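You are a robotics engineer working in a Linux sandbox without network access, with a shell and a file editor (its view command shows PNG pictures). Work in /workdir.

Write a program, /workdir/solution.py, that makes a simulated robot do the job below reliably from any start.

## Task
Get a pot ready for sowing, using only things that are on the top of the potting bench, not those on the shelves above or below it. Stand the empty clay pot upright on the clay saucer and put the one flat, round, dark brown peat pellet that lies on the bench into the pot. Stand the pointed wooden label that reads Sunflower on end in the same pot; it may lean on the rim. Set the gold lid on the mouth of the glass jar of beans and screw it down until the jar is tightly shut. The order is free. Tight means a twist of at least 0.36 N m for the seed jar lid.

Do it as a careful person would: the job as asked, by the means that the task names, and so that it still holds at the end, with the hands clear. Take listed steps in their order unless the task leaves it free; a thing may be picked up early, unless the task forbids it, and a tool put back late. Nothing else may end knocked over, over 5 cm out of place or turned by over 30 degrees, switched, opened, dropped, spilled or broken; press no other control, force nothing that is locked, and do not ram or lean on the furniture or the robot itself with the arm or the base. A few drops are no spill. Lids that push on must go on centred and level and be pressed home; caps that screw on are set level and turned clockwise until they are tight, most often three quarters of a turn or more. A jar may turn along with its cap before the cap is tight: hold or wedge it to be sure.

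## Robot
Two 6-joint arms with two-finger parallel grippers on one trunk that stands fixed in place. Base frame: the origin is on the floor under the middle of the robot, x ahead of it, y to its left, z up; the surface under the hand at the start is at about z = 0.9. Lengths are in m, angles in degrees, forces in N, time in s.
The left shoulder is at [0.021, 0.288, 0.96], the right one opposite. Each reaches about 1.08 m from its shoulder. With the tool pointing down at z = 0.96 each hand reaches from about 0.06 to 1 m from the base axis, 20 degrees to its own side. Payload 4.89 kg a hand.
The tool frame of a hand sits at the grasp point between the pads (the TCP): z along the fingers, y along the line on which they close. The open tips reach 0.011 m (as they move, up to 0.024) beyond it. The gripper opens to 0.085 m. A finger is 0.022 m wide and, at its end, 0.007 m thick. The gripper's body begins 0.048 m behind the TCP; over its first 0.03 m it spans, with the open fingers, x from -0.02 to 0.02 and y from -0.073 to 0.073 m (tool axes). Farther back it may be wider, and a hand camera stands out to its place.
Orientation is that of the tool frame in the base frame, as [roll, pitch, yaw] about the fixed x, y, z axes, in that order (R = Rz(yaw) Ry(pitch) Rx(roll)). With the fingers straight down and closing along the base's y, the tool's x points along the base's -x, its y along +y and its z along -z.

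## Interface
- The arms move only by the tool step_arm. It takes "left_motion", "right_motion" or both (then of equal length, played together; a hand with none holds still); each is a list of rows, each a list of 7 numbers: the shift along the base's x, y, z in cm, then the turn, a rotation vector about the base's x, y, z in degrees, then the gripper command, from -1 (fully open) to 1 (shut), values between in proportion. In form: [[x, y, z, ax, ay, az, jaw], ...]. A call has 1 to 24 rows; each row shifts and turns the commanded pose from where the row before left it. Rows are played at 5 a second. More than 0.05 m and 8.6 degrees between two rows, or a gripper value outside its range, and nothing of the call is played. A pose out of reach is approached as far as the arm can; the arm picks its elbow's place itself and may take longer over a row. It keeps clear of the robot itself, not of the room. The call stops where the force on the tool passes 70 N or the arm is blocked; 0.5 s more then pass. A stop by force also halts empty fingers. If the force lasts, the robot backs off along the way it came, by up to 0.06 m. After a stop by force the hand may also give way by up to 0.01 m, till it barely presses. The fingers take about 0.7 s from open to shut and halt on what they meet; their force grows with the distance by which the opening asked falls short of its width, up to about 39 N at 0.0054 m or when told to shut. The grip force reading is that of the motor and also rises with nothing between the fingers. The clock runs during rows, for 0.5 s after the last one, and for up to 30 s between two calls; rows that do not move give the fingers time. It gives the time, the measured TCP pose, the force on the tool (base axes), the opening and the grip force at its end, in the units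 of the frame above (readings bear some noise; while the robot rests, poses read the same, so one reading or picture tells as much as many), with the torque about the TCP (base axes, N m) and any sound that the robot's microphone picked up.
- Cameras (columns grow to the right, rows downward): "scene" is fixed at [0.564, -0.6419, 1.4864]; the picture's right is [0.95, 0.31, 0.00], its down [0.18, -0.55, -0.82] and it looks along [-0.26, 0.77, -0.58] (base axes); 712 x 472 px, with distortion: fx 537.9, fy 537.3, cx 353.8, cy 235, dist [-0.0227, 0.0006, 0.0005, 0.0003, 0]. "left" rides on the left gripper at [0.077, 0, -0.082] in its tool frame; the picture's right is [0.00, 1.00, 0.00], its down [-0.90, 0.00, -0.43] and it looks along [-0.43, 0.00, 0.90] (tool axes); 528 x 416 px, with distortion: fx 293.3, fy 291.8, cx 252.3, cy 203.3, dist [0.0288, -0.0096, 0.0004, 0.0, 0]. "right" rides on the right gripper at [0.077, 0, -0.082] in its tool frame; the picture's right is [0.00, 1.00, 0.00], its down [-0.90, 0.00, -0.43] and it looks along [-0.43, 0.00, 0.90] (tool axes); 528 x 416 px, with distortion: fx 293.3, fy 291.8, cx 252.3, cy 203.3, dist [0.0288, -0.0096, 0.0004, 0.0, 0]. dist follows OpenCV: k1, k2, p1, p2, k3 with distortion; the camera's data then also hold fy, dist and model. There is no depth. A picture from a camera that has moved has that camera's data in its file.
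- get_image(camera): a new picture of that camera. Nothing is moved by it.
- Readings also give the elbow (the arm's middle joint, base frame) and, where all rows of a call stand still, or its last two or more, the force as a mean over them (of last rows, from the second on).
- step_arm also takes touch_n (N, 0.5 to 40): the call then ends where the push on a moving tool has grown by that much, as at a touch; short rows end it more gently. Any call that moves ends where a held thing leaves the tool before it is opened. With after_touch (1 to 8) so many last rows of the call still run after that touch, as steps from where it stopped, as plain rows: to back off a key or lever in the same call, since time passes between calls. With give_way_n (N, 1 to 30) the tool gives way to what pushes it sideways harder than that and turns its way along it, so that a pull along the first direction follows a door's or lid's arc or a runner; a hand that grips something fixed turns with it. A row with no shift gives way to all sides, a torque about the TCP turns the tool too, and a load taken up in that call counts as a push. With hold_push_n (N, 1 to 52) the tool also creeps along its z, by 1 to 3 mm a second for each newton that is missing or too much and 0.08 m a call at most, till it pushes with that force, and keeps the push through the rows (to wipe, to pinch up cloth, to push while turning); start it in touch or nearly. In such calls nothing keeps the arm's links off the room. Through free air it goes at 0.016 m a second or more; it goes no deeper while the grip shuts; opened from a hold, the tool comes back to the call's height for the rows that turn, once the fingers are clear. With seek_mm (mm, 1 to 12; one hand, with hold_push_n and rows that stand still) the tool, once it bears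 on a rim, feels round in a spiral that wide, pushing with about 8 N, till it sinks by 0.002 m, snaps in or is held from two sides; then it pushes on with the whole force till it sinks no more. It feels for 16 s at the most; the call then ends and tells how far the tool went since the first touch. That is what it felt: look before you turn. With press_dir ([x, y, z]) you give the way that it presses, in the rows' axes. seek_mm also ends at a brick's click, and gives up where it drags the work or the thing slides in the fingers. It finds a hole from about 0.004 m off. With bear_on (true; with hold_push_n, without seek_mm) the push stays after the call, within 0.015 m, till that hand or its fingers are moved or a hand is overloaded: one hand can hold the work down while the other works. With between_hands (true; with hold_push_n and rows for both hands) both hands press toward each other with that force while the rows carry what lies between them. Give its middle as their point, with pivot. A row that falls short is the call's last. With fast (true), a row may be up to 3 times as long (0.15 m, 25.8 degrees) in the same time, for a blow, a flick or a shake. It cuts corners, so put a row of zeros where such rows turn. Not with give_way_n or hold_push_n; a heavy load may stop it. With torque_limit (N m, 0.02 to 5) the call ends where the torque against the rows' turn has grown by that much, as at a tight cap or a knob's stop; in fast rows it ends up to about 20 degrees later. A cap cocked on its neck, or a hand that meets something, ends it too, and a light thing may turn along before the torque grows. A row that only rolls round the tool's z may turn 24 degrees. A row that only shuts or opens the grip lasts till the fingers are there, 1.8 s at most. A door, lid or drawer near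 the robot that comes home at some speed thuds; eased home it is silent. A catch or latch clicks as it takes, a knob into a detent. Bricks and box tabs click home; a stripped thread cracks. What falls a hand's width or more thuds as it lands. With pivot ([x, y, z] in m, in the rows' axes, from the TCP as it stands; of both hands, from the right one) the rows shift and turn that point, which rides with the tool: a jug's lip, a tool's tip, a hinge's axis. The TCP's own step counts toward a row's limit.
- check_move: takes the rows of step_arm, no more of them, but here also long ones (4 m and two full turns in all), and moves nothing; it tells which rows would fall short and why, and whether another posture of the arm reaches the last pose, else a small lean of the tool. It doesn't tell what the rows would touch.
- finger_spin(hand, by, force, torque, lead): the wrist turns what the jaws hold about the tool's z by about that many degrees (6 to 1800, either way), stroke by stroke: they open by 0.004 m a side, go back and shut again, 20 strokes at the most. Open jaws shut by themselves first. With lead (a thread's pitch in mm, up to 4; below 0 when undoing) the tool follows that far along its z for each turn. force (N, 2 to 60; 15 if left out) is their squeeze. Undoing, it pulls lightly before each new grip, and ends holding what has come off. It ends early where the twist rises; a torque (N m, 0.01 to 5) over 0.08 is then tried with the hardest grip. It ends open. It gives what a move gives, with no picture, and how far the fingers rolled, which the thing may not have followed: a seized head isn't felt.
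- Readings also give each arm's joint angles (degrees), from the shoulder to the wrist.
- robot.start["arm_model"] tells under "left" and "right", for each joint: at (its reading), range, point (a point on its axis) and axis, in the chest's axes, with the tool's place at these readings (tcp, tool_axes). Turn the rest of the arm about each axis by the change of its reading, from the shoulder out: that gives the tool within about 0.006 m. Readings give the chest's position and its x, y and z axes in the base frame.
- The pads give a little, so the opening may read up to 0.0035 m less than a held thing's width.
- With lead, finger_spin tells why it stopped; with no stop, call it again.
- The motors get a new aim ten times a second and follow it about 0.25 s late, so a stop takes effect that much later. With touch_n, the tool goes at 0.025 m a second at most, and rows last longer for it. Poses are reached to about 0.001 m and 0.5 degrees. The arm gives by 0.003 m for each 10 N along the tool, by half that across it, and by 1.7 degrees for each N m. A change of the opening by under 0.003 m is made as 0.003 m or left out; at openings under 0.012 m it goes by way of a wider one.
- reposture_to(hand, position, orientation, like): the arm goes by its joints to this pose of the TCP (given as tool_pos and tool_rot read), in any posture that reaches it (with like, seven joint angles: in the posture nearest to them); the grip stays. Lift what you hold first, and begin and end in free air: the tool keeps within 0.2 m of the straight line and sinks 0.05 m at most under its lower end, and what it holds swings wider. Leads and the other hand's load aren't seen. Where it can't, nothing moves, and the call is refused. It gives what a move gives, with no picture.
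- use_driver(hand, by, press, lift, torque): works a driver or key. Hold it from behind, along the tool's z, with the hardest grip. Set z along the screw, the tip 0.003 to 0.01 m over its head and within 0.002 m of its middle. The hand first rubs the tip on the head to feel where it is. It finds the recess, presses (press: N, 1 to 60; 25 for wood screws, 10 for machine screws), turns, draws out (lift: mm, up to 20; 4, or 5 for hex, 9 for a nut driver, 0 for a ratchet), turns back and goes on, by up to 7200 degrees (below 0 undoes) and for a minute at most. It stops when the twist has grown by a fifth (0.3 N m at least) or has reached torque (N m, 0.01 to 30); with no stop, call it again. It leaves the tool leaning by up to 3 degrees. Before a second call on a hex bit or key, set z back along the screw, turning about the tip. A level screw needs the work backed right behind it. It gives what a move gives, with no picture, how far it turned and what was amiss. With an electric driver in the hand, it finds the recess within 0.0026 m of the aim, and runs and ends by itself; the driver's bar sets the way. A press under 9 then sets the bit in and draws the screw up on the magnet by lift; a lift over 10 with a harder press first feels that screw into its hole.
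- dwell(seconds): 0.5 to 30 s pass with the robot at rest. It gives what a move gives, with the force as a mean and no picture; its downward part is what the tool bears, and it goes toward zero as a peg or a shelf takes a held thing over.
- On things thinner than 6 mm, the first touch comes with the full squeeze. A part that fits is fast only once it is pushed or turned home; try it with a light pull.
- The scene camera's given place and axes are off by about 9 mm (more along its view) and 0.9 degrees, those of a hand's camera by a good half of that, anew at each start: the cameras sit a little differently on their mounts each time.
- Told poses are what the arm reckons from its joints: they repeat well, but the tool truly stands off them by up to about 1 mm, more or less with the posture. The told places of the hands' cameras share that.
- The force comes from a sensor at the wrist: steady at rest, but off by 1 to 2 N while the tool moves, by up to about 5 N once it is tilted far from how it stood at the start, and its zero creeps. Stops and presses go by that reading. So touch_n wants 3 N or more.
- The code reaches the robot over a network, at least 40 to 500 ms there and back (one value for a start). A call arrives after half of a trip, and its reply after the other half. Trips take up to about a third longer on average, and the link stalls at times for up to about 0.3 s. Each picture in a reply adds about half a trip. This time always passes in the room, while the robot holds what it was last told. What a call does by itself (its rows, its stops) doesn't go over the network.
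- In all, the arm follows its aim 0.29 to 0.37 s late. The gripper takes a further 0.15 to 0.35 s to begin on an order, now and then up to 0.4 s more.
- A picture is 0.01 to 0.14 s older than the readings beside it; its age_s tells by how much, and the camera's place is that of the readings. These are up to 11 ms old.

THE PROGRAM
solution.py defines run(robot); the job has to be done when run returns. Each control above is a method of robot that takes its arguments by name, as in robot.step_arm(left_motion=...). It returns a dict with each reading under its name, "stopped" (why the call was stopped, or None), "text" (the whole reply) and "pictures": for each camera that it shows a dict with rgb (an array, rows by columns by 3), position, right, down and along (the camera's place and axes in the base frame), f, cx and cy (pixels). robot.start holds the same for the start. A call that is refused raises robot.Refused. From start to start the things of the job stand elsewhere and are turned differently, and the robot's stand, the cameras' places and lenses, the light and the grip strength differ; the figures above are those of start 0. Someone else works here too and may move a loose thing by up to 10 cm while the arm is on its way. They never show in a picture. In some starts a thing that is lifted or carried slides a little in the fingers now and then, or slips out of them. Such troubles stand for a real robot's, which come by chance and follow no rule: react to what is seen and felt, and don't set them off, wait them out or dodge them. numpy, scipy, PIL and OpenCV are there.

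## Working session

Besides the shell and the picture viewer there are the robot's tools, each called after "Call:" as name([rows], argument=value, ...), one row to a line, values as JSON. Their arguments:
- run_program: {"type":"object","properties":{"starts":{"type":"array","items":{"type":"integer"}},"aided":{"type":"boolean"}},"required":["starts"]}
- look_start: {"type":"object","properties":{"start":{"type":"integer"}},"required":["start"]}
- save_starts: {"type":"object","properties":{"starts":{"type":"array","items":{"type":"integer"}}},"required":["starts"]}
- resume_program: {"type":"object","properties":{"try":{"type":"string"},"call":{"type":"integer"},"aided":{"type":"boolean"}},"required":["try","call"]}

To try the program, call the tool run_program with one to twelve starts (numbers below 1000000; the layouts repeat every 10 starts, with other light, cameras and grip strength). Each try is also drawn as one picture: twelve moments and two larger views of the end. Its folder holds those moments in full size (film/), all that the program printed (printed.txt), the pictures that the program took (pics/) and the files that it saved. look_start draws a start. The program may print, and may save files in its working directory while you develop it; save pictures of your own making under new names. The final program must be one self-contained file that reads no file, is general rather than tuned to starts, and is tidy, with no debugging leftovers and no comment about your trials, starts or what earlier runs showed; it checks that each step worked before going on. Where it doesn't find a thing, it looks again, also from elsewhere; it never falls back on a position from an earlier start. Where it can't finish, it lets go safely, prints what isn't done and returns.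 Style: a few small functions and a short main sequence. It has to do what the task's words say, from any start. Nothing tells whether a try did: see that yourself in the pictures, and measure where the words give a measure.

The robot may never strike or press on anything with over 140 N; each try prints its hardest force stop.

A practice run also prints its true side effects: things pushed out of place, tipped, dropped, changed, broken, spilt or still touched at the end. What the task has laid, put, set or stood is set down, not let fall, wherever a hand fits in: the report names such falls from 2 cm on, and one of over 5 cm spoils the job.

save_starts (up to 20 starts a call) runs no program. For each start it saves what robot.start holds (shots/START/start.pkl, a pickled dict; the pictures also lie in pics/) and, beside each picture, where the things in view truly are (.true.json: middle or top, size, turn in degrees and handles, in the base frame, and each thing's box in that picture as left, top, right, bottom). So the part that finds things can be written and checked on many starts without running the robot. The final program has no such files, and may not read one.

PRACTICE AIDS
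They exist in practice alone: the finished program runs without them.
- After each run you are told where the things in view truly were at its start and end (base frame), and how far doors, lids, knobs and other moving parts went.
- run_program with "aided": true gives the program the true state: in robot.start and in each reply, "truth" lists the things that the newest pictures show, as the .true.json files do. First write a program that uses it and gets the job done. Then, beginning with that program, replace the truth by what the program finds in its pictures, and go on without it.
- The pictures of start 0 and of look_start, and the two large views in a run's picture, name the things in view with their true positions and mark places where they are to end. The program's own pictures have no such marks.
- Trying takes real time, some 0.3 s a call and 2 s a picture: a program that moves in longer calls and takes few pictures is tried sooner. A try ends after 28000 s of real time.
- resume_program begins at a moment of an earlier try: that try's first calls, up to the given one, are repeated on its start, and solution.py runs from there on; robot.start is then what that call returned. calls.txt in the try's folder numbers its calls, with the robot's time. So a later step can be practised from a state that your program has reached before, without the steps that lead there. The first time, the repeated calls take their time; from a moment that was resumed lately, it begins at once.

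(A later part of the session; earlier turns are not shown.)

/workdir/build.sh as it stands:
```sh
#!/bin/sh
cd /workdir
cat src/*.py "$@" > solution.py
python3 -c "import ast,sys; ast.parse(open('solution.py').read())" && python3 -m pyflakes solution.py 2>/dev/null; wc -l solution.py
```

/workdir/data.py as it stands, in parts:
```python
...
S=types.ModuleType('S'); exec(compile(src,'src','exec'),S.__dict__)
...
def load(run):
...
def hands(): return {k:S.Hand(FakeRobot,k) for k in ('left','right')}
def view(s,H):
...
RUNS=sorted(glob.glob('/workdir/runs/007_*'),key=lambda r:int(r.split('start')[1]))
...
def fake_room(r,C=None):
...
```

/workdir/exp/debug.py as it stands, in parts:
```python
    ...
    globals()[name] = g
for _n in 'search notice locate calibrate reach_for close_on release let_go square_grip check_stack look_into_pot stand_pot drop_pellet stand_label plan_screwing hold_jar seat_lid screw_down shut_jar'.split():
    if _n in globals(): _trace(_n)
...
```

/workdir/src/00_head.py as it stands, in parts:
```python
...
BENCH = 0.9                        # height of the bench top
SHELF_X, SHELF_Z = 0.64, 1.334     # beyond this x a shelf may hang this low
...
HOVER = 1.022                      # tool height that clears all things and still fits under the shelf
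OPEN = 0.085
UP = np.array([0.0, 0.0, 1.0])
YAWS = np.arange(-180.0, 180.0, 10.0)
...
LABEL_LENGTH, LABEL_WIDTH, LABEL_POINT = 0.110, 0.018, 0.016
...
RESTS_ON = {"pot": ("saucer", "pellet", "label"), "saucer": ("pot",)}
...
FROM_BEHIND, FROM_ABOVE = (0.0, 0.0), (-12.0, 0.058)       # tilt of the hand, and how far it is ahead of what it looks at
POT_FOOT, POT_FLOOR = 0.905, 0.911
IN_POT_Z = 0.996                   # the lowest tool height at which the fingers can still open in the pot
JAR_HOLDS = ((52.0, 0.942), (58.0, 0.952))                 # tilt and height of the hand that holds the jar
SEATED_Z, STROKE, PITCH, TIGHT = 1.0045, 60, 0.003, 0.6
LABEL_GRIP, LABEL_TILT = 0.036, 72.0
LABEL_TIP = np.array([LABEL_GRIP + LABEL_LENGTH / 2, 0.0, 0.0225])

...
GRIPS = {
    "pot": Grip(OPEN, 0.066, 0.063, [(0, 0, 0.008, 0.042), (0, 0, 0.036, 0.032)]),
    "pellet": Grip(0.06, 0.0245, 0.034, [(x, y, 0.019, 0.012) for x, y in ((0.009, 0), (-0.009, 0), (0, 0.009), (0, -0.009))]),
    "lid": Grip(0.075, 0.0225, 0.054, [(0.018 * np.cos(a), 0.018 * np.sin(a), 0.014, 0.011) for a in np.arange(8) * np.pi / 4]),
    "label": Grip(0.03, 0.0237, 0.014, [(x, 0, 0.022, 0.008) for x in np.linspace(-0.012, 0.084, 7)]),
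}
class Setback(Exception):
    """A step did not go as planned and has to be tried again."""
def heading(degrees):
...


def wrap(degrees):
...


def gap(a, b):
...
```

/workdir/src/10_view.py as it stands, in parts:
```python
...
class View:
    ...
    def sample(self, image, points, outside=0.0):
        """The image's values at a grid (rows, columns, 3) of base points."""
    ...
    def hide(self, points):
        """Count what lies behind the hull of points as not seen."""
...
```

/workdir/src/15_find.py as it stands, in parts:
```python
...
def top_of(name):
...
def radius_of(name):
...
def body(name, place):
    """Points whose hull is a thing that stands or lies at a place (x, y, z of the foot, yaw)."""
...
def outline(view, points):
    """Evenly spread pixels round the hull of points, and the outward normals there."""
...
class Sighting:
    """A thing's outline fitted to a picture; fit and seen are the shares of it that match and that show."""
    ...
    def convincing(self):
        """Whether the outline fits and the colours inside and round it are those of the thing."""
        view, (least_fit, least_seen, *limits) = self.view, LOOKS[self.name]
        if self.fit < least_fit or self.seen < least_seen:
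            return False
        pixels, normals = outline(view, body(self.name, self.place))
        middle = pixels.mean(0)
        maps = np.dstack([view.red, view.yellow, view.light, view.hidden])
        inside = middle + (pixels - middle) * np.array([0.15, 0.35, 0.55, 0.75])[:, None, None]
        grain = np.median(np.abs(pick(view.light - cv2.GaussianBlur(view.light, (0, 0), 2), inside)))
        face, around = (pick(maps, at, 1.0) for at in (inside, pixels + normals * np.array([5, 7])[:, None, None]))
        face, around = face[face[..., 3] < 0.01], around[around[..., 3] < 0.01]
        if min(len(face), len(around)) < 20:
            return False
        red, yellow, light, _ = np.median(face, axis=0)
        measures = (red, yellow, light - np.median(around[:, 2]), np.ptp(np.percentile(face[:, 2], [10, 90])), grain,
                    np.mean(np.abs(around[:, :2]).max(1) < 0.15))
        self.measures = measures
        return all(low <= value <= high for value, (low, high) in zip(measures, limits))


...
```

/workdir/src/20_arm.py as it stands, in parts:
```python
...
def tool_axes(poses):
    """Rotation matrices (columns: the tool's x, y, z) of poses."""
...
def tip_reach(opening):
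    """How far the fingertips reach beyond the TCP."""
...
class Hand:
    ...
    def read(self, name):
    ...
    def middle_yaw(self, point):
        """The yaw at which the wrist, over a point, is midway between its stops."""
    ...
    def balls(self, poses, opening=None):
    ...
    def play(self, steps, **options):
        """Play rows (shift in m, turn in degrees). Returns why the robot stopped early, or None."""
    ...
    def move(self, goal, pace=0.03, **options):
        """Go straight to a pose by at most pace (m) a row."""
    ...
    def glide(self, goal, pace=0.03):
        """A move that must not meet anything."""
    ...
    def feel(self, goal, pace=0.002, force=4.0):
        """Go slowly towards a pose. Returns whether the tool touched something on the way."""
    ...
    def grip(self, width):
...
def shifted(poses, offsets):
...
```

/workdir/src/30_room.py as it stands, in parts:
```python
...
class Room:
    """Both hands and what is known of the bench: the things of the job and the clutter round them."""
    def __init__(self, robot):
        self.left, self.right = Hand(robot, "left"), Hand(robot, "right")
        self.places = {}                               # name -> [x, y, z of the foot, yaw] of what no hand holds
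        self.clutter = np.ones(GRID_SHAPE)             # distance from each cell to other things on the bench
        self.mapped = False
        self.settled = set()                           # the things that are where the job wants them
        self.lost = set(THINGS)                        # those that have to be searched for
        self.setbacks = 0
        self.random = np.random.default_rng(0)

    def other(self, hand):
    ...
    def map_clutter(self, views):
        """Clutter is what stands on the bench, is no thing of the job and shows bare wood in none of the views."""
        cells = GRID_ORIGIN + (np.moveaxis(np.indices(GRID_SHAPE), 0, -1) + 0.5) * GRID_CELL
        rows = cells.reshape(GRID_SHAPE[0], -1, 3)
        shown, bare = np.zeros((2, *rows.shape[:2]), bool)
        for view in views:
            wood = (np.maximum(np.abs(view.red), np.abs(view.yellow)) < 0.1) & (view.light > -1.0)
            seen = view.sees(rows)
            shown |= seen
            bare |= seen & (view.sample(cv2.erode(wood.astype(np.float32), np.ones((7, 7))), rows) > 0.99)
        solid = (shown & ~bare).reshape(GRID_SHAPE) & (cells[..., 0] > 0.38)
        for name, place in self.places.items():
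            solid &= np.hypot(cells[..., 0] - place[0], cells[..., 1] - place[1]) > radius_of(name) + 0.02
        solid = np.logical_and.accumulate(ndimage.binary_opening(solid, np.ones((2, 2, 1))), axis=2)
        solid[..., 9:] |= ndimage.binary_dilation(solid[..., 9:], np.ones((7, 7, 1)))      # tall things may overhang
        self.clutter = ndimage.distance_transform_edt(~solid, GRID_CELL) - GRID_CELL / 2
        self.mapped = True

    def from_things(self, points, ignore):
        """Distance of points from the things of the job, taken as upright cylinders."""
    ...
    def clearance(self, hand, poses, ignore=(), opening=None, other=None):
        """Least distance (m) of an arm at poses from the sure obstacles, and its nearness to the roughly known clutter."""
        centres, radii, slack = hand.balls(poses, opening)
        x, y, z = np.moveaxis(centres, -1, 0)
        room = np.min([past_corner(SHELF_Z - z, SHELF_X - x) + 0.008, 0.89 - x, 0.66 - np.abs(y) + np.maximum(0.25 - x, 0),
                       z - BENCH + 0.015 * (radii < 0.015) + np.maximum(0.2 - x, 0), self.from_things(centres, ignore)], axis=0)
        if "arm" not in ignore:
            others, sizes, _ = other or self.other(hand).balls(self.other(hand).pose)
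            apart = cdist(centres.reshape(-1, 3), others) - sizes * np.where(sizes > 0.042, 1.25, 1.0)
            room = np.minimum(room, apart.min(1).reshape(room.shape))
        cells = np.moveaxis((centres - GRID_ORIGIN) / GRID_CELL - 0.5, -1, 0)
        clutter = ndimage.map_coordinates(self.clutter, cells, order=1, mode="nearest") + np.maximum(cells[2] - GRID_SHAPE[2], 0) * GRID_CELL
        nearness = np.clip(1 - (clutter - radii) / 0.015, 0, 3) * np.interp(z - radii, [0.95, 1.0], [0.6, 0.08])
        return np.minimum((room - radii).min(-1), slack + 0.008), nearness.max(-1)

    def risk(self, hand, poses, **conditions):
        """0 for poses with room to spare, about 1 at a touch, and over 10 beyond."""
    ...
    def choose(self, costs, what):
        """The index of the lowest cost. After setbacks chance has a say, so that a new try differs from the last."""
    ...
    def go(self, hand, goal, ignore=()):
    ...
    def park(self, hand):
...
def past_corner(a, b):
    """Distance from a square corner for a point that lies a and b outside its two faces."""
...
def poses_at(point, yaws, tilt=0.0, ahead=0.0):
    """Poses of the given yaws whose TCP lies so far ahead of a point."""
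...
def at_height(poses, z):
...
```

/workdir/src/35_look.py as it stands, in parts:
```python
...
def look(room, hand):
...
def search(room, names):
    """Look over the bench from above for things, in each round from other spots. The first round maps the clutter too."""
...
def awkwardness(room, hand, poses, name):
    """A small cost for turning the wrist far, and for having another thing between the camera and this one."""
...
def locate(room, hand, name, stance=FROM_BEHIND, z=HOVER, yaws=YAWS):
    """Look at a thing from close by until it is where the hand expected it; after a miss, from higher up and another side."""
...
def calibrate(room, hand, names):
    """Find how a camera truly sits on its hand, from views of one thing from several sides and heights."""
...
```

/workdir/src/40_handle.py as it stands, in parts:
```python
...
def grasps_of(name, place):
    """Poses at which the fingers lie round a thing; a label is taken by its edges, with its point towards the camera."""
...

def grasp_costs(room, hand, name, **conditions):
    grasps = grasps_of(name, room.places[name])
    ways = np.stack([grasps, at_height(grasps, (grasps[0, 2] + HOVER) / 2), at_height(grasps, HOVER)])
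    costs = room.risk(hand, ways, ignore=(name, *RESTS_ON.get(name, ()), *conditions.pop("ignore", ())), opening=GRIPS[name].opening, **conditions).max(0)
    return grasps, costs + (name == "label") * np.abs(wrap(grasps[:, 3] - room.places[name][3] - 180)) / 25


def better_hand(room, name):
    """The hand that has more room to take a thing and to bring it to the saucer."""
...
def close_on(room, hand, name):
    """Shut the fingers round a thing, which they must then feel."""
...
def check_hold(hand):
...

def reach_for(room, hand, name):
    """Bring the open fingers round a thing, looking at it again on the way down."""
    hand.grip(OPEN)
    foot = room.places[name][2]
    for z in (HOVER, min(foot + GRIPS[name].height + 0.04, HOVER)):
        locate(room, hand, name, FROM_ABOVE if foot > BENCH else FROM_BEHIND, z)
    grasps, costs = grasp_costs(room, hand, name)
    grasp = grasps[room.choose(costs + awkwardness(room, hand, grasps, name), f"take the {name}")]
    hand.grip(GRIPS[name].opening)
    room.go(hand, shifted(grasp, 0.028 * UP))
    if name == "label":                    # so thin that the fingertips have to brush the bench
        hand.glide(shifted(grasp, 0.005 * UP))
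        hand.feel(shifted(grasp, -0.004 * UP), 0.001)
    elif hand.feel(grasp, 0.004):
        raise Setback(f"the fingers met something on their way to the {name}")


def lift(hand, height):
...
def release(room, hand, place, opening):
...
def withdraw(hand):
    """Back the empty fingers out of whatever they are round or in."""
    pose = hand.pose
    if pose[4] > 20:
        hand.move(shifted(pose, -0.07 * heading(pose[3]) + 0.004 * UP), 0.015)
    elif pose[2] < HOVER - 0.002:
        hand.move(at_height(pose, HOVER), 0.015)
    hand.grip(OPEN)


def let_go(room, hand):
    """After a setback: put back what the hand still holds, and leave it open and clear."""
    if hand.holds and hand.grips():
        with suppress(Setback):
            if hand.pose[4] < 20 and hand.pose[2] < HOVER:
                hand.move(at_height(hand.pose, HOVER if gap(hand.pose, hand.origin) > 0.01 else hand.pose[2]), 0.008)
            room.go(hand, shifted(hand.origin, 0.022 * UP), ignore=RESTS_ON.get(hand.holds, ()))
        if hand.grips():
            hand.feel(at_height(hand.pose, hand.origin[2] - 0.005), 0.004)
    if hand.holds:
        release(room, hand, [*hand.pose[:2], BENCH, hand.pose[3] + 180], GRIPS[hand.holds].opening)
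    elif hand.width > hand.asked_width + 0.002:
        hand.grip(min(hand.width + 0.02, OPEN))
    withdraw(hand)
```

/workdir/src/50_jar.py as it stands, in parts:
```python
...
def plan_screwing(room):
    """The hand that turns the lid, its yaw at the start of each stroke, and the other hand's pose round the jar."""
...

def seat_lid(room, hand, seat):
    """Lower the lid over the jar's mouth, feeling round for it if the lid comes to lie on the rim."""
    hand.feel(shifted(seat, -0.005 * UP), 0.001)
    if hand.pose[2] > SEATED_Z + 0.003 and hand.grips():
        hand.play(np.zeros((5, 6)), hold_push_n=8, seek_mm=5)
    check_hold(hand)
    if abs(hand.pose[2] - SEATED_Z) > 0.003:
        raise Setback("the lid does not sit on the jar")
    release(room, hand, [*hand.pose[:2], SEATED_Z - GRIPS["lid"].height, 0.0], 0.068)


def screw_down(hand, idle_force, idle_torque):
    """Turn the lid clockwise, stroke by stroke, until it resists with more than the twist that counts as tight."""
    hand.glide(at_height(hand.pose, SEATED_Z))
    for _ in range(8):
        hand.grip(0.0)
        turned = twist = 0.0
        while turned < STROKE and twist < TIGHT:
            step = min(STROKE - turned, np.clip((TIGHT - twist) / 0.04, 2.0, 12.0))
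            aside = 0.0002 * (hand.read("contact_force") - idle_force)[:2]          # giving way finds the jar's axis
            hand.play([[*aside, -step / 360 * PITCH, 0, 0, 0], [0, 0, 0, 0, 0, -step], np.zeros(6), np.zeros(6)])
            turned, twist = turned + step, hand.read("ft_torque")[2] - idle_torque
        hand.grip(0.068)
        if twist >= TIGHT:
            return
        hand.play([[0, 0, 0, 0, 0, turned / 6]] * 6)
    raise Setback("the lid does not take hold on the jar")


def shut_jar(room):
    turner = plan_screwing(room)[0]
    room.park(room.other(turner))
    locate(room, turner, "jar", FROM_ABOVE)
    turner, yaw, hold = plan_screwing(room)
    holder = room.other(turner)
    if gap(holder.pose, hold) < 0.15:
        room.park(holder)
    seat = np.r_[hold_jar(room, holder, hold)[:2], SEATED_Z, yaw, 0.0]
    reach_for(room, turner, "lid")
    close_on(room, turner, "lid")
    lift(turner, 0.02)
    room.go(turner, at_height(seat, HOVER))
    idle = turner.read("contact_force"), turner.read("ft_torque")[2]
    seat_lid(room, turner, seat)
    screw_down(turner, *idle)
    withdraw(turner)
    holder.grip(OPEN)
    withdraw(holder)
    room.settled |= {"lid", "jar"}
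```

View /workdir/view/a.png

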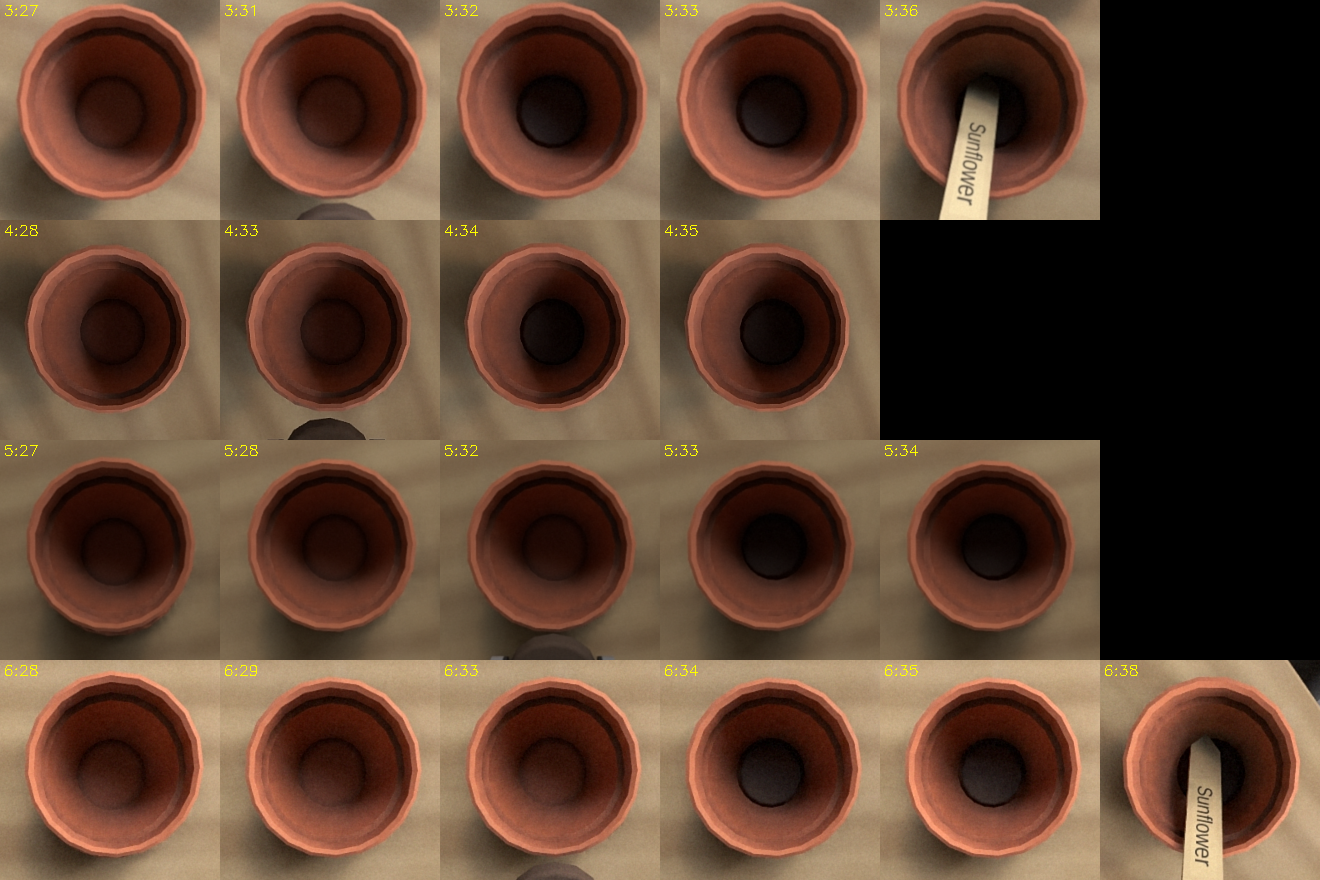

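```bash
cd /workdir && cat > t16.py <<'E'
from data import *
import sys
for run in sorted(glob.glob(sys.argv[1])):
    shots=load(run); H=hands(); line=run[-8:]
    for i,s in enumerate(shots):
        v=view(s,H); t=s['truth']
        if s['tag'] and 'pot' in s['tag'] and t['pot'][2]>0.902 and np.hypot(*(v.eye[:2]-t['pot'][:2]))<0.02:
            c=np.array([*t['pot'][:2],0.0])
            def disc(z,r,m): return v.sample(m,c+z*S.UP+np.sqrt(np.linspace(0.05,1,8))[:,None,None]*r*S.heading(S.YAWS))
            red=disc(0.92,0.015,v.red); light=disc(0.92,0.015,v.light)
            mr,ml=disc(0.975,0.03,v.red),disc(0.975,0.03,v.light)
            st='P' if np.hypot(*(np.array(t['pellet'][:2])-t['pot'][:2]))<0.01 else '-'
            st+='L' if t['label'][4]>20 else '-'
            line+=f" | {st} r{np.median(red):.2f} l{np.median(light):.2f} s{np.mean((mr<0.15)&(ml>-0.6)):.2f}"
    print(line)
E
python3 t16.py 'runs/012_start[3-6]'; cat t10.py
```

```text
2_start3 | -- r0.69 l-1.70 s0.00 | -- r0.68 l-1.72 s0.00 | P- r0.46 l-2.18 s0.00 | P- r0.46 l-2.14 s0.00 | PL r-0.03 l-0.32 s0.19
2_start4 | -- r0.77 l-1.88 s0.00 | -- r0.77 l-1.88 s0.00 | P- r0.45 l-2.44 s0.00 | P- r0.46 l-2.43 s0.00
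2_start5 | -- r0.79 l-1.80 s0.00 | -- r0.78 l-1.79 s0.00 | -- r0.79 l-1.82 s0.00 | P- r0.39 l-2.23 s0.00 | P- r0.41 l-2.18 s0.00
2_start6 | -- r0.62 l-1.48 s0.00 | -- r0.63 l-1.48 s0.00 | -- r0.63 l-1.52 s0.00 | P- r0.19 l-1.67 s0.00 | P- r0.19 l-1.67 s0.00 | PL r0.01 l-0.31 s0.20
from data import *
import time
np.set_printoptions(precision=3,suppress=True,linewidth=200)
for r in RUNS[:10]:
    room=fake_room(r); t=time.time(); ch=room.choose; got=[]
    room.choose=lambda c,w:(got.append(c.min()),ch(c,w))[1]
    try:
        T,yaw,hold=S.plan_screwing(room); print(r[-7:],room.places['jar'][:2],round(got[0],2),T.side,yaw,hold,round(time.time()-t,2))
    except S.Setback as e: print(r,e)
```

```bash
cd /workdir && cat > t17.py <<'E'
from data import *
ims=[]
for run in ['012_start3','012_start4','012_start5','012_start6']:
    shots=load('runs/'+run); H=hands()
    for i,s in enumerate(shots):
        if len(s['load'])==2:
            s['load']=np.zeros((0,4)); v=view(s,H); t=s['truth']['pot']
            g=S.Sighting(v,'pot',[*s['pos'][:2],s['pos'][2]-0.066,0])
            print(run,i,'fit %.2f seen %.2f'%(g.fit,g.seen),'err',(1000*(g.place[:2]-t[:2])).round(1),'offset',(1000*(np.array(t[:2])-s['pos'][:2])).round(1))
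            im=v.picture['rgb'].copy(); im[v.hidden>0.5]//=2
            for q in S.outline(v,S.body('pot',g.place))[0]: cv2.circle(im,tuple(q.astype(int)),1,(0,255,0),-1)
            for q in g.edges.pixels: cv2.circle(im,tuple(q.astype(int)),1,(255,255,0),-1)
            ims.append(im)
cv2.imwrite('view/a.png',np.vstack([np.hstack(ims[:2]),np.hstack(ims[2:4])])[...,::-1])
E
python3 t17.py
```

```text
012_start3 26 fit 0.00 seen 0.00 err [-0.9 -0.4] offset [0.9 0.4]
012_start4 27 fit 0.00 seen 0.00 err [ 0.  -0.2] offset [0.  0.2]
012_start5 26 fit 0.00 seen 0.00 err [ 7.7 -1.1] offset [-7.7  1.1]
012_start6 27 fit 0.00 seen 0.00 err [7.4 0. ] offset [-7.4  0. ]
```

View /workdir/view/a.png

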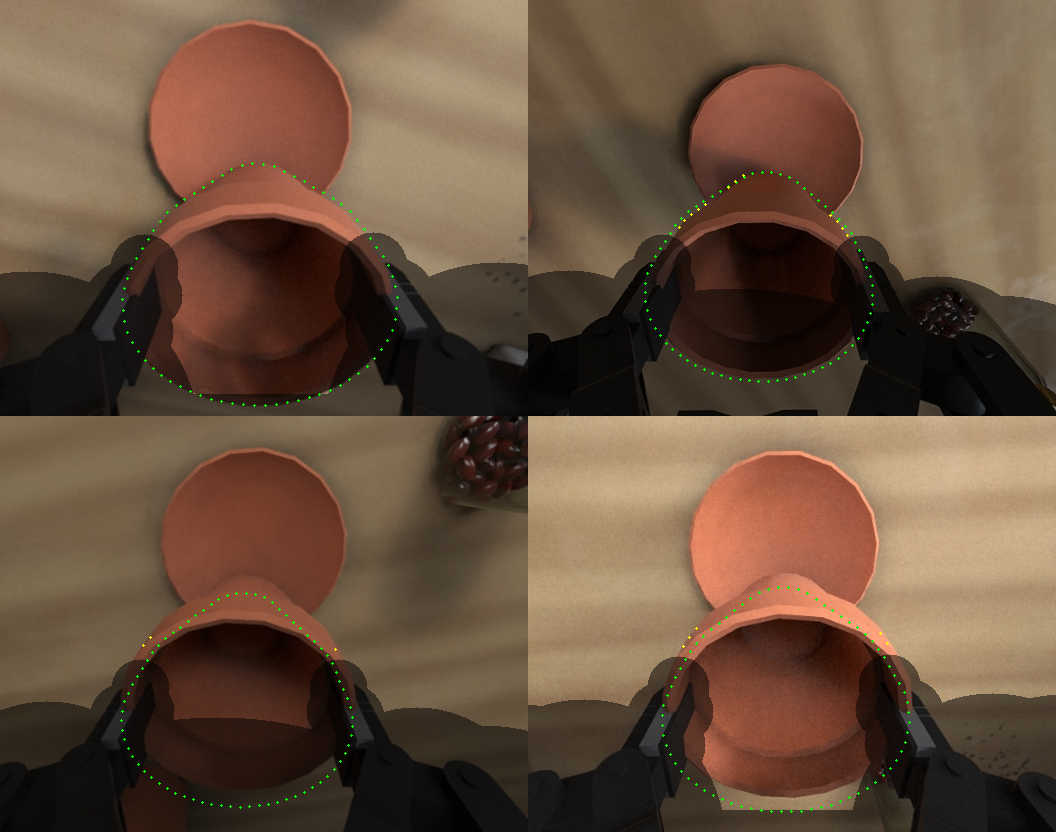

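```bash
cd /workdir && cp -r src src_ctx3 && python3 - <<'E'
import re
def sub(f,a,b):
    s=open(f).read(); assert s.count(a)==1,(f,a,s.count(a)); open(f,'w').write(s.replace(a,b))
sub('src/15_find.py',"        self.measures = measures\n","")
sub('src/30_room.py','''        for name, place in self.places.items():
            radius, top = radius_of(name), place[2] + top_of(name)
            if name == "label" and place[2] > BENCH:
                radius, top = 0.055, place[2] + LABEL_LENGTH
''','''        for name, place in self.places.items():
            radius, top = radius_of(name), place[2] + top_of(name)
            if name == "label" and place[2] > BENCH:
                radius, top = 0.032, place[2] + LABEL_LENGTH
''')
sub('src/30_room.py','''        x, y, z = np.moveaxis(centres, -1, 0)
        room = np.min([past_corner(SHELF_Z - z, SHELF_X - x) + 0.008, 0.89 - x, 0.66 - np.abs(y) + np.maximum(0.25 - x, 0),
                       z - BENCH + 0.015 * (radii < 0.015) + np.maximum(0.2 - x, 0), self.from_things(centres, ignore)], axis=0)
''','''        x, y, z = np.moveaxis(centres, -1, 0)
        caps = 0.028 * (radii > 0.047)                 # the joints' housings stand out from the links
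        room = np.min([past_corner(SHELF_Z - z, SHELF_X - x) + 0.008, 0.89 - x, 0.66 - np.abs(y) + np.maximum(0.25 - x, 0),
                       z - BENCH + 0.015 * (radii < 0.015) + np.maximum(0.2 - x, 0), self.from_things(centres, ignore) - caps], axis=0)
''')
sub('src/30_room.py',"(clutter - radii) / 0.015","(clutter - radii - caps) / 0.015")
E
cat > t10.py <<'E'
from data import *
import time
np.set_printoptions(precision=3,suppress=True,linewidth=200)
for r in RUNS[:10]:
  for first in (0,1):
    room=fake_room(r); t=time.time(); ch=room.choose; got=[]
    if first: room.places['pot']=S.at_height(room.places['saucer'],S.POT_FOOT)
    room.choose=lambda c,w:(got.append(c.min()),ch(c,w))[1]
    try:
        T,yaw,hold=S.plan_screwing(room); H=room.other(T); c,rad,_=H.balls(hold,0.058); k=rad>0.044
        d=np.hypot(*(c[k,:2]-room.places['pot'][:2]).T)
        print(r[-7:],'potfirst' if first else 'lidfirst',room.places['jar'][:2],round(got[0],2),T.side,yaw,hold,'lowest link %.3f'%c[k,2].min(),'pot',room.places['pot'][:2])
    except S.Setback as e: print(r,e)
E
python3 t10.py
```

```text
_start1 lidfirst [ 0.461 -0.095] 0.39 left -80.0 [ 0.459 -0.105  0.942 80.    52.   ] lowest link 0.960 pot [ 0.319 -0.152]
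_start1 potfirst [ 0.461 -0.095] 0.31 left -130.0 [ 0.451 -0.097  0.942 10.    52.   ] lowest link 0.960 pot [0.678 0.051]
_start2 lidfirst [0.358 0.228] 0.3 left -110.0 [ 0.352  0.22   0.942 50.    52.   ] lowest link 0.960 pot [0.406 0.022]
_start2 potfirst [0.358 0.228] 0.3 left -110.0 [ 0.352  0.22   0.942 50.    52.   ] lowest link 0.960 pot [0.649 0.083]
_start3 lidfirst [0.485 0.026] 0.35 left 20.0 [  0.476   0.029   0.942 -20.     52.   ] lowest link 0.960 pot [ 0.414 -0.109]
_start3 potfirst [0.485 0.026] 0.3 left -130.0 [ 0.476  0.021  0.942 30.    52.   ] lowest link 0.960 pot [ 0.633 -0.019]
_start4 lidfirst [ 0.519 -0.017] 0.37 left -10.0 [  0.51   -0.012   0.942 -30.     52.   ] lowest link 0.960 pot [ 0.351 -0.097]
_start4 potfirst [ 0.519 -0.017] 0.3 left -110.0 [ 0.51  -0.022  0.942 30.    52.   ] lowest link 0.960 pot [ 0.596 -0.189]
_start5 lidfirst [0.559 0.086] 0.35 left 20.0 [  0.55    0.089   0.942 -20.     52.   ] lowest link 0.960 pot [ 0.394 -0.115]
_start5 potfirst [0.559 0.086] 0.31 left 40.0 [ 0.55   0.083  0.942 20.    52.   ] lowest link 0.960 pot [ 0.592 -0.043]
_start6 lidfirst [0.582 0.135] 0.36 left 40.0 [ 0.572  0.135  0.942  0.    52.   ] lowest link 0.960 pot [ 0.395 -0.245]
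_start6 potfirst [0.582 0.135] 0.39 left -50.0 [  0.585   0.126   0.942 110.     52.   ] lowest link 0.960 pot [0.41  0.038]
_start7 lidfirst [0.652 0.165] 0.62 left 150.0 [  0.658   0.157   0.942 130.     52.   ] lowest link 0.960 pot [0.485 0.014]
_start7 potfirst [0.652 0.165] 0.3 left 80.0 [ 0.644  0.159  0.942 40.    52.   ] lowest link 0.960 pot [ 0.62 -0.03]
_start8 lidfirst [0.71  0.093] 0.32 left 20.0 [ 0.7    0.093  0.942  0.    52.   ] lowest link 0.960 pot [ 0.44  -0.197]
_start8 potfirst [0.71  0.093] 0.3 left 40.0 [ 0.701  0.09   0.942 20.    52.   ] lowest link 0.960 pot [ 0.643 -0.198]
_start9 lidfirst [0.756 0.086] 0.34 left -110.0 [ 0.75   0.078  0.942 50.    52.   ] lowest link 0.960 pot [ 0.419 -0.111]
_start9 potfirst [0.756 0.086] 0.63 left -60.0 [  0.758   0.076   0.942 100.     52.   ] lowest link 0.960 pot [ 0.577 -0.174]
start10 lidfirst [0.547 0.082] 0.52 left -20.0 [  0.555   0.076   0.942 140.     52.   ] lowest link 0.960 pot [ 0.355 -0.059]
start10 potfirst [0.547 0.082] 0.3 left 80.0 [ 0.539  0.076  0.942 40.    52.   ] lowest link 0.960 pot [ 0.583 -0.063]
```

```bash
cd /workdir && python3 - <<'E'
def sub(f,a,b):
    s=open(f).read(); assert s.count(a)==1,(f,a,s.count(a)); open(f,'w').write(s.replace(a,b))
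sub('src/00_head.py',"SEATED_Z, STROKE, PITCH, TIGHT = 1.0045, 60, 0.003, 0.6\nLABEL_GRIP, LABEL_TILT = 0.036, 72.0\n",
"SEATED_Z, STROKE, PITCH = 1.0045, 60, 0.003\nTIGHT, FIRM = 0.6, 0.43            # the twist (N m) that is aimed at, and the least that will do if the fingers slip\nLABEL_GRIP, LABEL_TILT = 0.036, 75.0\n")
sub('src/30_room.py',"        self.setbacks = 0\n","        self.empty_floor = None                        # the redness of the pot's floor with nothing on it\n        self.setbacks = 0\n")
sub('src/40_handle.py','''def reach_for(room, hand, name):''','''def reach_for(room, hand, name, yaw=None):''')
sub('src/40_handle.py','''    hand.grip(GRIPS[name].opening)
    room.go(hand, shifted(grasp, 0.028 * UP))
''','''    grasp[3] = grasp[3] if yaw is None else yaw
    hand.grip(GRIPS[name].opening)
    room.go(hand, shifted(grasp, 0.028 * UP))
''')
sub('src/40_handle.py',"shifted(pose, -0.07 * heading(pose[3]) + 0.004 * UP)","shifted(pose, -0.07 * heading(pose[3]) + 0.004 * UP)")
sub('src/40_handle.py','''    if hand.holds:
        release(room, hand, [*hand.pose[:2], BENCH, hand.pose[3] + 180], GRIPS[hand.holds].opening)
''','''    if hand.holds:
        room.lost |= {hand.holds}
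        release(room, hand, [*hand.pose[:2], BENCH, 0.0], GRIPS[hand.holds].opening)
''')
E
cat > src/45_pot.py <<'E'


# ---------------------------------------------------------------- the pot

def flats_yaw(room, hand):
    """The pot grips like a hexagon: turn the fingers round it until they lie on two opposite flats, and let go again."""
    for side in (1, -2, 0):
        close_on(room, hand, "pot")
        width, pose = hand.width, hand.pose
        release(room, hand, [*pose[:2], pose[2] - GRIPS["pot"].height, 0.0], OPEN)
        if width < 0.0715 or not side:
            withdraw(hand)
            return pose[3]
        if side == 1:
            off_flat = np.copysign(30 - np.degrees(np.arccos(min(width / 0.08, 1.0))), hand.middle_yaw(pose) - pose[3])
        hand.glide(pose + [0, 0, 0, side * off_flat, 0])


def inside(top, z, radius):
    """Redness and brightness on a level disc in the pot, from a sighting straight down into it."""
    points = at_height(top.place[:3], z) + np.sqrt(np.linspace(0.05, 1, 8))[:, None, None] * radius * heading(YAWS)
    return top.view.sample(top.view.red, points), top.view.sample(top.view.light, points)


def floor_redness(top):
    return np.median(inside(top, POT_FLOOR + top_of("pellet"), 0.015)[0])


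def check_stack(room, hand):
    """Check that the pot stands in the middle of the saucer: its rim shows from above, the saucer's from the side."""
    top = locate(room, hand, "pot", FROM_ABOVE)
    room.empty_floor = room.empty_floor or floor_redness(top)
    poses = poses_at(at_height(top.place, HOVER + 0.01), YAWS, ahead=-0.02)
    for _ in range(3):
        k = room.choose(room.risk(hand, poses) + awkwardness(room, hand, poses, "pot"), "look at the saucer")
        room.go(hand, poses[k])
        view = look(room, hand)
        view.hide(body("pot", top.place))
        saucer = Sighting(view, "saucer", [*top.place[:2], BENCH, 0.0])
        if saucer.fit > 0.6 and saucer.seen > 0.2 and gap(saucer.place, top.place) < 0.009:
            room.places["saucer"] = saucer.place
            room.settled |= {"pot", "saucer"}
            return
        poses = poses[np.abs(wrap(poses[:, 3] - poses[k, 3])) > 45]
    raise Setback("the pot does not stand in the middle of the saucer")


def stand_pot(room):
    hand = better_hand(room, "pot")
    reach_for(room, hand, "pot")
    reach_for(room, hand, "pot", flats_yaw(room, hand))
    close_on(room, hand, "pot")
    lift(hand, 0.028)
    over = poses_at(at_height(room.places["saucer"], hand.pose[2]), YAWS)
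    yaws = YAWS[room.risk(hand, over, ignore=("saucer",)) < 5]
    saucer = locate(room, hand, "saucer", (0.0, 0.04), hand.pose[2], yaws if len(yaws) else YAWS).place
    goal = np.r_[saucer[:2], POT_FOOT + GRIPS["pot"].height, hand.pose[3], 0.0]
    room.go(hand, at_height(goal, hand.pose[2]), ignore=("saucer",))
    touched = hand.feel(shifted(goal, -0.008 * UP))
    check_hold(hand)
    if not touched:
        raise Setback("the pot did not come to rest")
    release(room, hand, [*hand.pose[:2], POT_FOOT, 0.0], OPEN)
    withdraw(hand)
    check_stack(room, hand)


def look_into_pot(room, hand, z=HOVER):
    """A sighting straight down into the pot, which has to be still on the saucer."""
    top = locate(room, hand, "pot", FROM_ABOVE, z)
    if gap(top.place, room.places["saucer"]) > 0.012:
        room.settled -= {"pot", "saucer"}
        raise Setback("the pot is no longer where it was stood")
    return top


def check_contents(room, hand, name):
    """Check that the pellet darkens the pot's floor, or that the label shows pale in its mouth."""
    room.lost |= {name}
    if name == "pellet":
        there = floor_redness(look_into_pot(room, hand)) < room.empty_floor - 0.11
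    else:
        red, light = inside(look_into_pot(room, hand, HOVER + 0.03), POT_FOOT + top_of("pot"), 0.03)
        there = np.mean((red < 0.2) & (light > -0.8)) > 0.04
    if not there:
        raise Setback(f"the {name} is not in the pot")
    room.lost -= {name}
    room.settled |= {name}


def drop_pellet(room):
    hand = better_hand(room, "pellet")
    reach_for(room, hand, "pellet")
    close_on(room, hand, "pellet")
    lift(hand, 0.02)
    pot = look_into_pot(room, hand).place
    overs = poses_at(at_height(pot, HOVER), YAWS)
    costs = room.risk(hand, np.stack([overs, at_height(overs, IN_POT_Z)]), ignore=("pot", "saucer")).max(0)
    over = overs[room.choose(costs + awkwardness(room, hand, overs, "pot"), "put the pellet into the pot")]
    room.go(hand, over)
    hand.feel(at_height(over, IN_POT_Z), 0.004, 3.0)
    check_hold(hand)
    if hand.pose[2] > IN_POT_Z + 0.003:
        raise Setback("the pellet does not go into the pot")
    release(room, hand, [*pot[:2], POT_FLOOR, 0.0], 0.046)
    withdraw(hand)
    check_contents(room, hand, "pellet")


def draw_label_clear(room, hand):
    """Draw a label that lies too near other things to a freer place, with the shut fingertips pressed on it."""
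    label = locate(room, hand, "label").place
    starts = np.vstack([poses_at(at_height(label, BENCH + 0.028), YAWS, tilt) for tilt in (0.0, 15.0, 30.0)])
    starts[:, :3] -= tip_reach(0.0) * (tool_axes(starts)[..., 2] + UP)
    pulls = -0.06 * heading(starts[:, 3])
    costs = room.risk(hand, np.stack([shifted(starts, 0.03 * UP), starts, shifted(starts, pulls)]), ignore=("label",), opening=0.0).max(0)
    costs += [grasp_costs(room, hand, "label", label + np.r_[pull, 0.0])[1].min() for pull in pulls] + starts[:, 4] / 100
    k = room.choose(costs, "draw the label clear")
    hand.grip(0.0)
    room.go(hand, shifted(starts[k], 0.03 * UP))
    hand.feel(shifted(starts[k], -0.005 * UP))
    hand.move(shifted(hand.pose, pulls[k]), 0.006, hold_push_n=4, press_dir=[0, 0, -1])
    hand.glide(shifted(hand.pose, 0.03 * UP))
    room.places["label"] = label + np.r_[pulls[k], 0.0]


def stand_label(room):
    if min(grasp_costs(room, hand, "label", ignore=("arm",))[1].min() for hand in (room.left, room.right)) >= 10:
        room.park(room.left)
        draw_label_clear(room, room.right)
    hand = better_hand(room, "label")
    pot = look_into_pot(room, hand).place
    ends = poses_at(at_height(pot, POT_FLOOR + top_of("pellet")), YAWS, LABEL_TILT, 0.007)
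    ends[:, :3] -= tool_axes(ends) @ LABEL_TIP
    ways = np.stack([ends, shifted(ends, 0.075 * UP), shifted(ends, -0.07 * heading(YAWS))])
    reach_for(room, hand, "label")
    close_on(room, hand, "label")
    lift(hand, 0.02)
    costs = room.risk(hand, ways, ignore=("pot", "saucer", "pellet")).max(0) + (wrap(YAWS - hand.middle_yaw(pot)) / 200)**2
    end = ends[room.choose(costs + awkwardness(room, hand, ends, "pot"), "stand the label in the pot")]
    room.go(hand, shifted(end, 0.078 * UP))
    hand.feel(shifted(end, -0.004 * UP), 0.005, 3.0)
    if hand.pose[2] > end[2] + 0.02:
        check_hold(hand)
        raise Setback("the label does not go into the pot")
    release(room, hand, [*pot[:2] + 0.03 * heading(end[3])[:2], POT_FLOOR + top_of("pellet"), 0.0], 0.04)
    withdraw(hand)
    check_contents(room, hand, "label")
E
python3 - <<'E'
def sub(f,a,b):
    s=open(f).read(); assert s.count(a)==1,(f,a,s.count(a)); open(f,'w').write(s.replace(a,b))
import os; os.chdir('/workdir')
sub('src/40_handle.py','''def grasp_costs(room, hand, name, **conditions):
    grasps = grasps_of(name, room.places[name])
    ways = np.stack([grasps, at_height(grasps, (grasps[0, 2] + HOVER) / 2), at_height(grasps, HOVER)])
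    costs = room.risk(hand, ways, ignore=(name, *RESTS_ON.get(name, ()), *conditions.pop("ignore", ())), opening=GRIPS[name].opening, **conditions).max(0)
    return grasps, costs + (name == "label") * np.abs(wrap(grasps[:, 3] - room.places[name][3] - 180)) / 25
''','''def grasp_costs(room, hand, name, place=None, ignore=(), other=None):
    place = room.places[name] if place is None else place
    grasps = grasps_of(name, place)
    ways = np.stack([grasps, at_height(grasps, (grasps[0, 2] + HOVER) / 2), at_height(grasps, HOVER)])
    costs = room.risk(hand, ways, ignore=(name, *RESTS_ON.get(name, ()), *ignore), opening=GRIPS[name].opening, other=other).max(0)
    return grasps, costs + (name == "label") * np.abs(wrap(grasps[:, 3] - place[3] - 180)) / 25
''')
s=open('src/50_jar.py').read()
a=s.index('        raise Setback("the lid does not sit on the jar")'); b=s.index('def shut_jar')
s=s[:a]+'''        raise Setback("the lid does not sit on the jar")
    hand.grip(0.068)
    hand.glide(at_height(hand.pose, SEATED_Z))


def stroke(hand, idle_force, idle_torque):
    """Grip the lid, turn it clockwise by one stroke or until it is tight, and turn the open fingers back. Returns the twist."""
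    hand.grip(0.0)
    turned = twist = 0.0
    while turned < STROKE and twist < TIGHT:
        step = min(STROKE - turned, np.clip((TIGHT - twist) / 0.04, 2.0, 12.0))
        aside = 0.0002 * (hand.read("contact_force") - idle_force)[:2]          # giving way finds the jar's axis
        hand.play([[*aside, -step / 360 * PITCH, 0, 0, 0], [0, 0, 0, 0, 0, -step], np.zeros(6), np.zeros(6)])
        turned, twist = turned + step, hand.read("ft_torque")[2] - idle_torque
    hand.grip(0.068)
    hand.play([[0, 0, 0, 0, 0, turned / 6]] * 6)
    return twist


def screw_down(room, hand, idle):
    """Turn the lid until it is tight. One that neither gets tight nor holds against a light pull stays in the hand."""
    twists = [0.0]
    while len(twists) < 10 and twists[-1] < TIGHT and min(twists[-2:]) < FIRM:
        twists.append(stroke(hand, *idle))
    if twists[-1] < FIRM:
        hand.grip(0.0)
        if not hand.feel(at_height(hand.pose, HOVER), force=6.0):
            raise Setback("the lid does not take hold on the jar")
    release(room, hand, at_height(room.places["jar"], SEATED_Z - GRIPS["lid"].height), 0.068)
    if twists[-1] < FIRM:
        raise Setback("the lid does not get tight")


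'''+s[b:]
s=s.replace("    screw_down(turner, *idle)\n","    screw_down(room, turner, idle)\n")
s=s.replace("def seat_lid(room, hand, seat):","def seat_lid(hand, seat):").replace("seat_lid(room, turner, seat)","seat_lid(turner, seat)")
open('src/50_jar.py','w').write(s)
E
cat > src/90_main.py <<'E'


# ---------------------------------------------------------------- the job

# The thing that each step puts in its place, the step, what else it needs, and what has to be in place before it.
STEPS = (
    ("pot", stand_pot, ("saucer",), ()),
    ("pellet", drop_pellet, ("pot",), ("pot",)),
    ("lid", shut_jar, ("jar",), ()),
    ("label", stand_label, ("pot",), ("pot", "pellet")),
)


def prepare(room, names):
    """Find the things that are missing, be it in the pot, and see that both cameras are calibrated."""
    for name in room.lost.intersection(names, ("pellet", "label")):
        with suppress(Setback):
            room.park(room.left)
            check_contents(room, room.right, name)
    if room.lost.intersection(names):
        search(room, sorted(room.lost))
    for name in room.lost.intersection(names):
        raise Setback(f"the {name} was not found")
    for hand, targets in ((room.left, ("lid", "saucer", "pellet")), (room.right, ("label", "saucer", "pellet"))):
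        if not hand.calibrated:
            calibrate(room, hand, targets)


def attempt(room, name, step, needs):
    """Do one step, and leave both hands empty and clear if it goes wrong."""
    try:
        prepare(room, (name, *needs))
        if name not in room.settled:
            step(room)
    except Setback as setback:
        print(f"Setback: {setback}")
        room.setbacks += 1
        for hand in sorted((room.left, room.right), key=lambda hand: hand.pose[4]):
            let_go(room, hand)


def run(robot):
    room = Room(robot)
    for name, step, needs, after in STEPS * 3:
        for _ in range(2):
            if name not in room.settled and room.settled.issuperset(after):
                attempt(room, name, step, needs)
    for hand in (room.left, room.right):
        with suppress(Setback):
            room.park(hand)
    undone = [name for name, *_ in STEPS if name not in room.settled]
    print(f"Not in place: {', '.join(undone)}." if undone else "Done.")
E
sed -i 's/square_grip check_stack/flats_yaw check_stack check_contents draw_label_clear stroke/; s/elif name in (.screw_down., .plan_screwing.)/elif name in ("stroke", "plan_screwing", "flats_yaw")/' exp/debug.py; ./build.sh exp/debug.py
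```

```text
1231 solution.py
```

```bash
cd /workdir && python3 - <<'E'
def sub(f,a,b):
    s=open(f).read(); assert s.count(a)==1,(f,a,s.count(a)); open(f,'w').write(s.replace(a,b))
sub('src/90_main.py','''        with suppress(Setback):
            room.park(room.left)
''','''        room.places[name] = at_height(room.places["pot"], POT_FLOOR)
        with suppress(Setback):
            room.park(room.left)
''')
E
./build.sh exp/debug.py
```

```text
1232 solution.py
```

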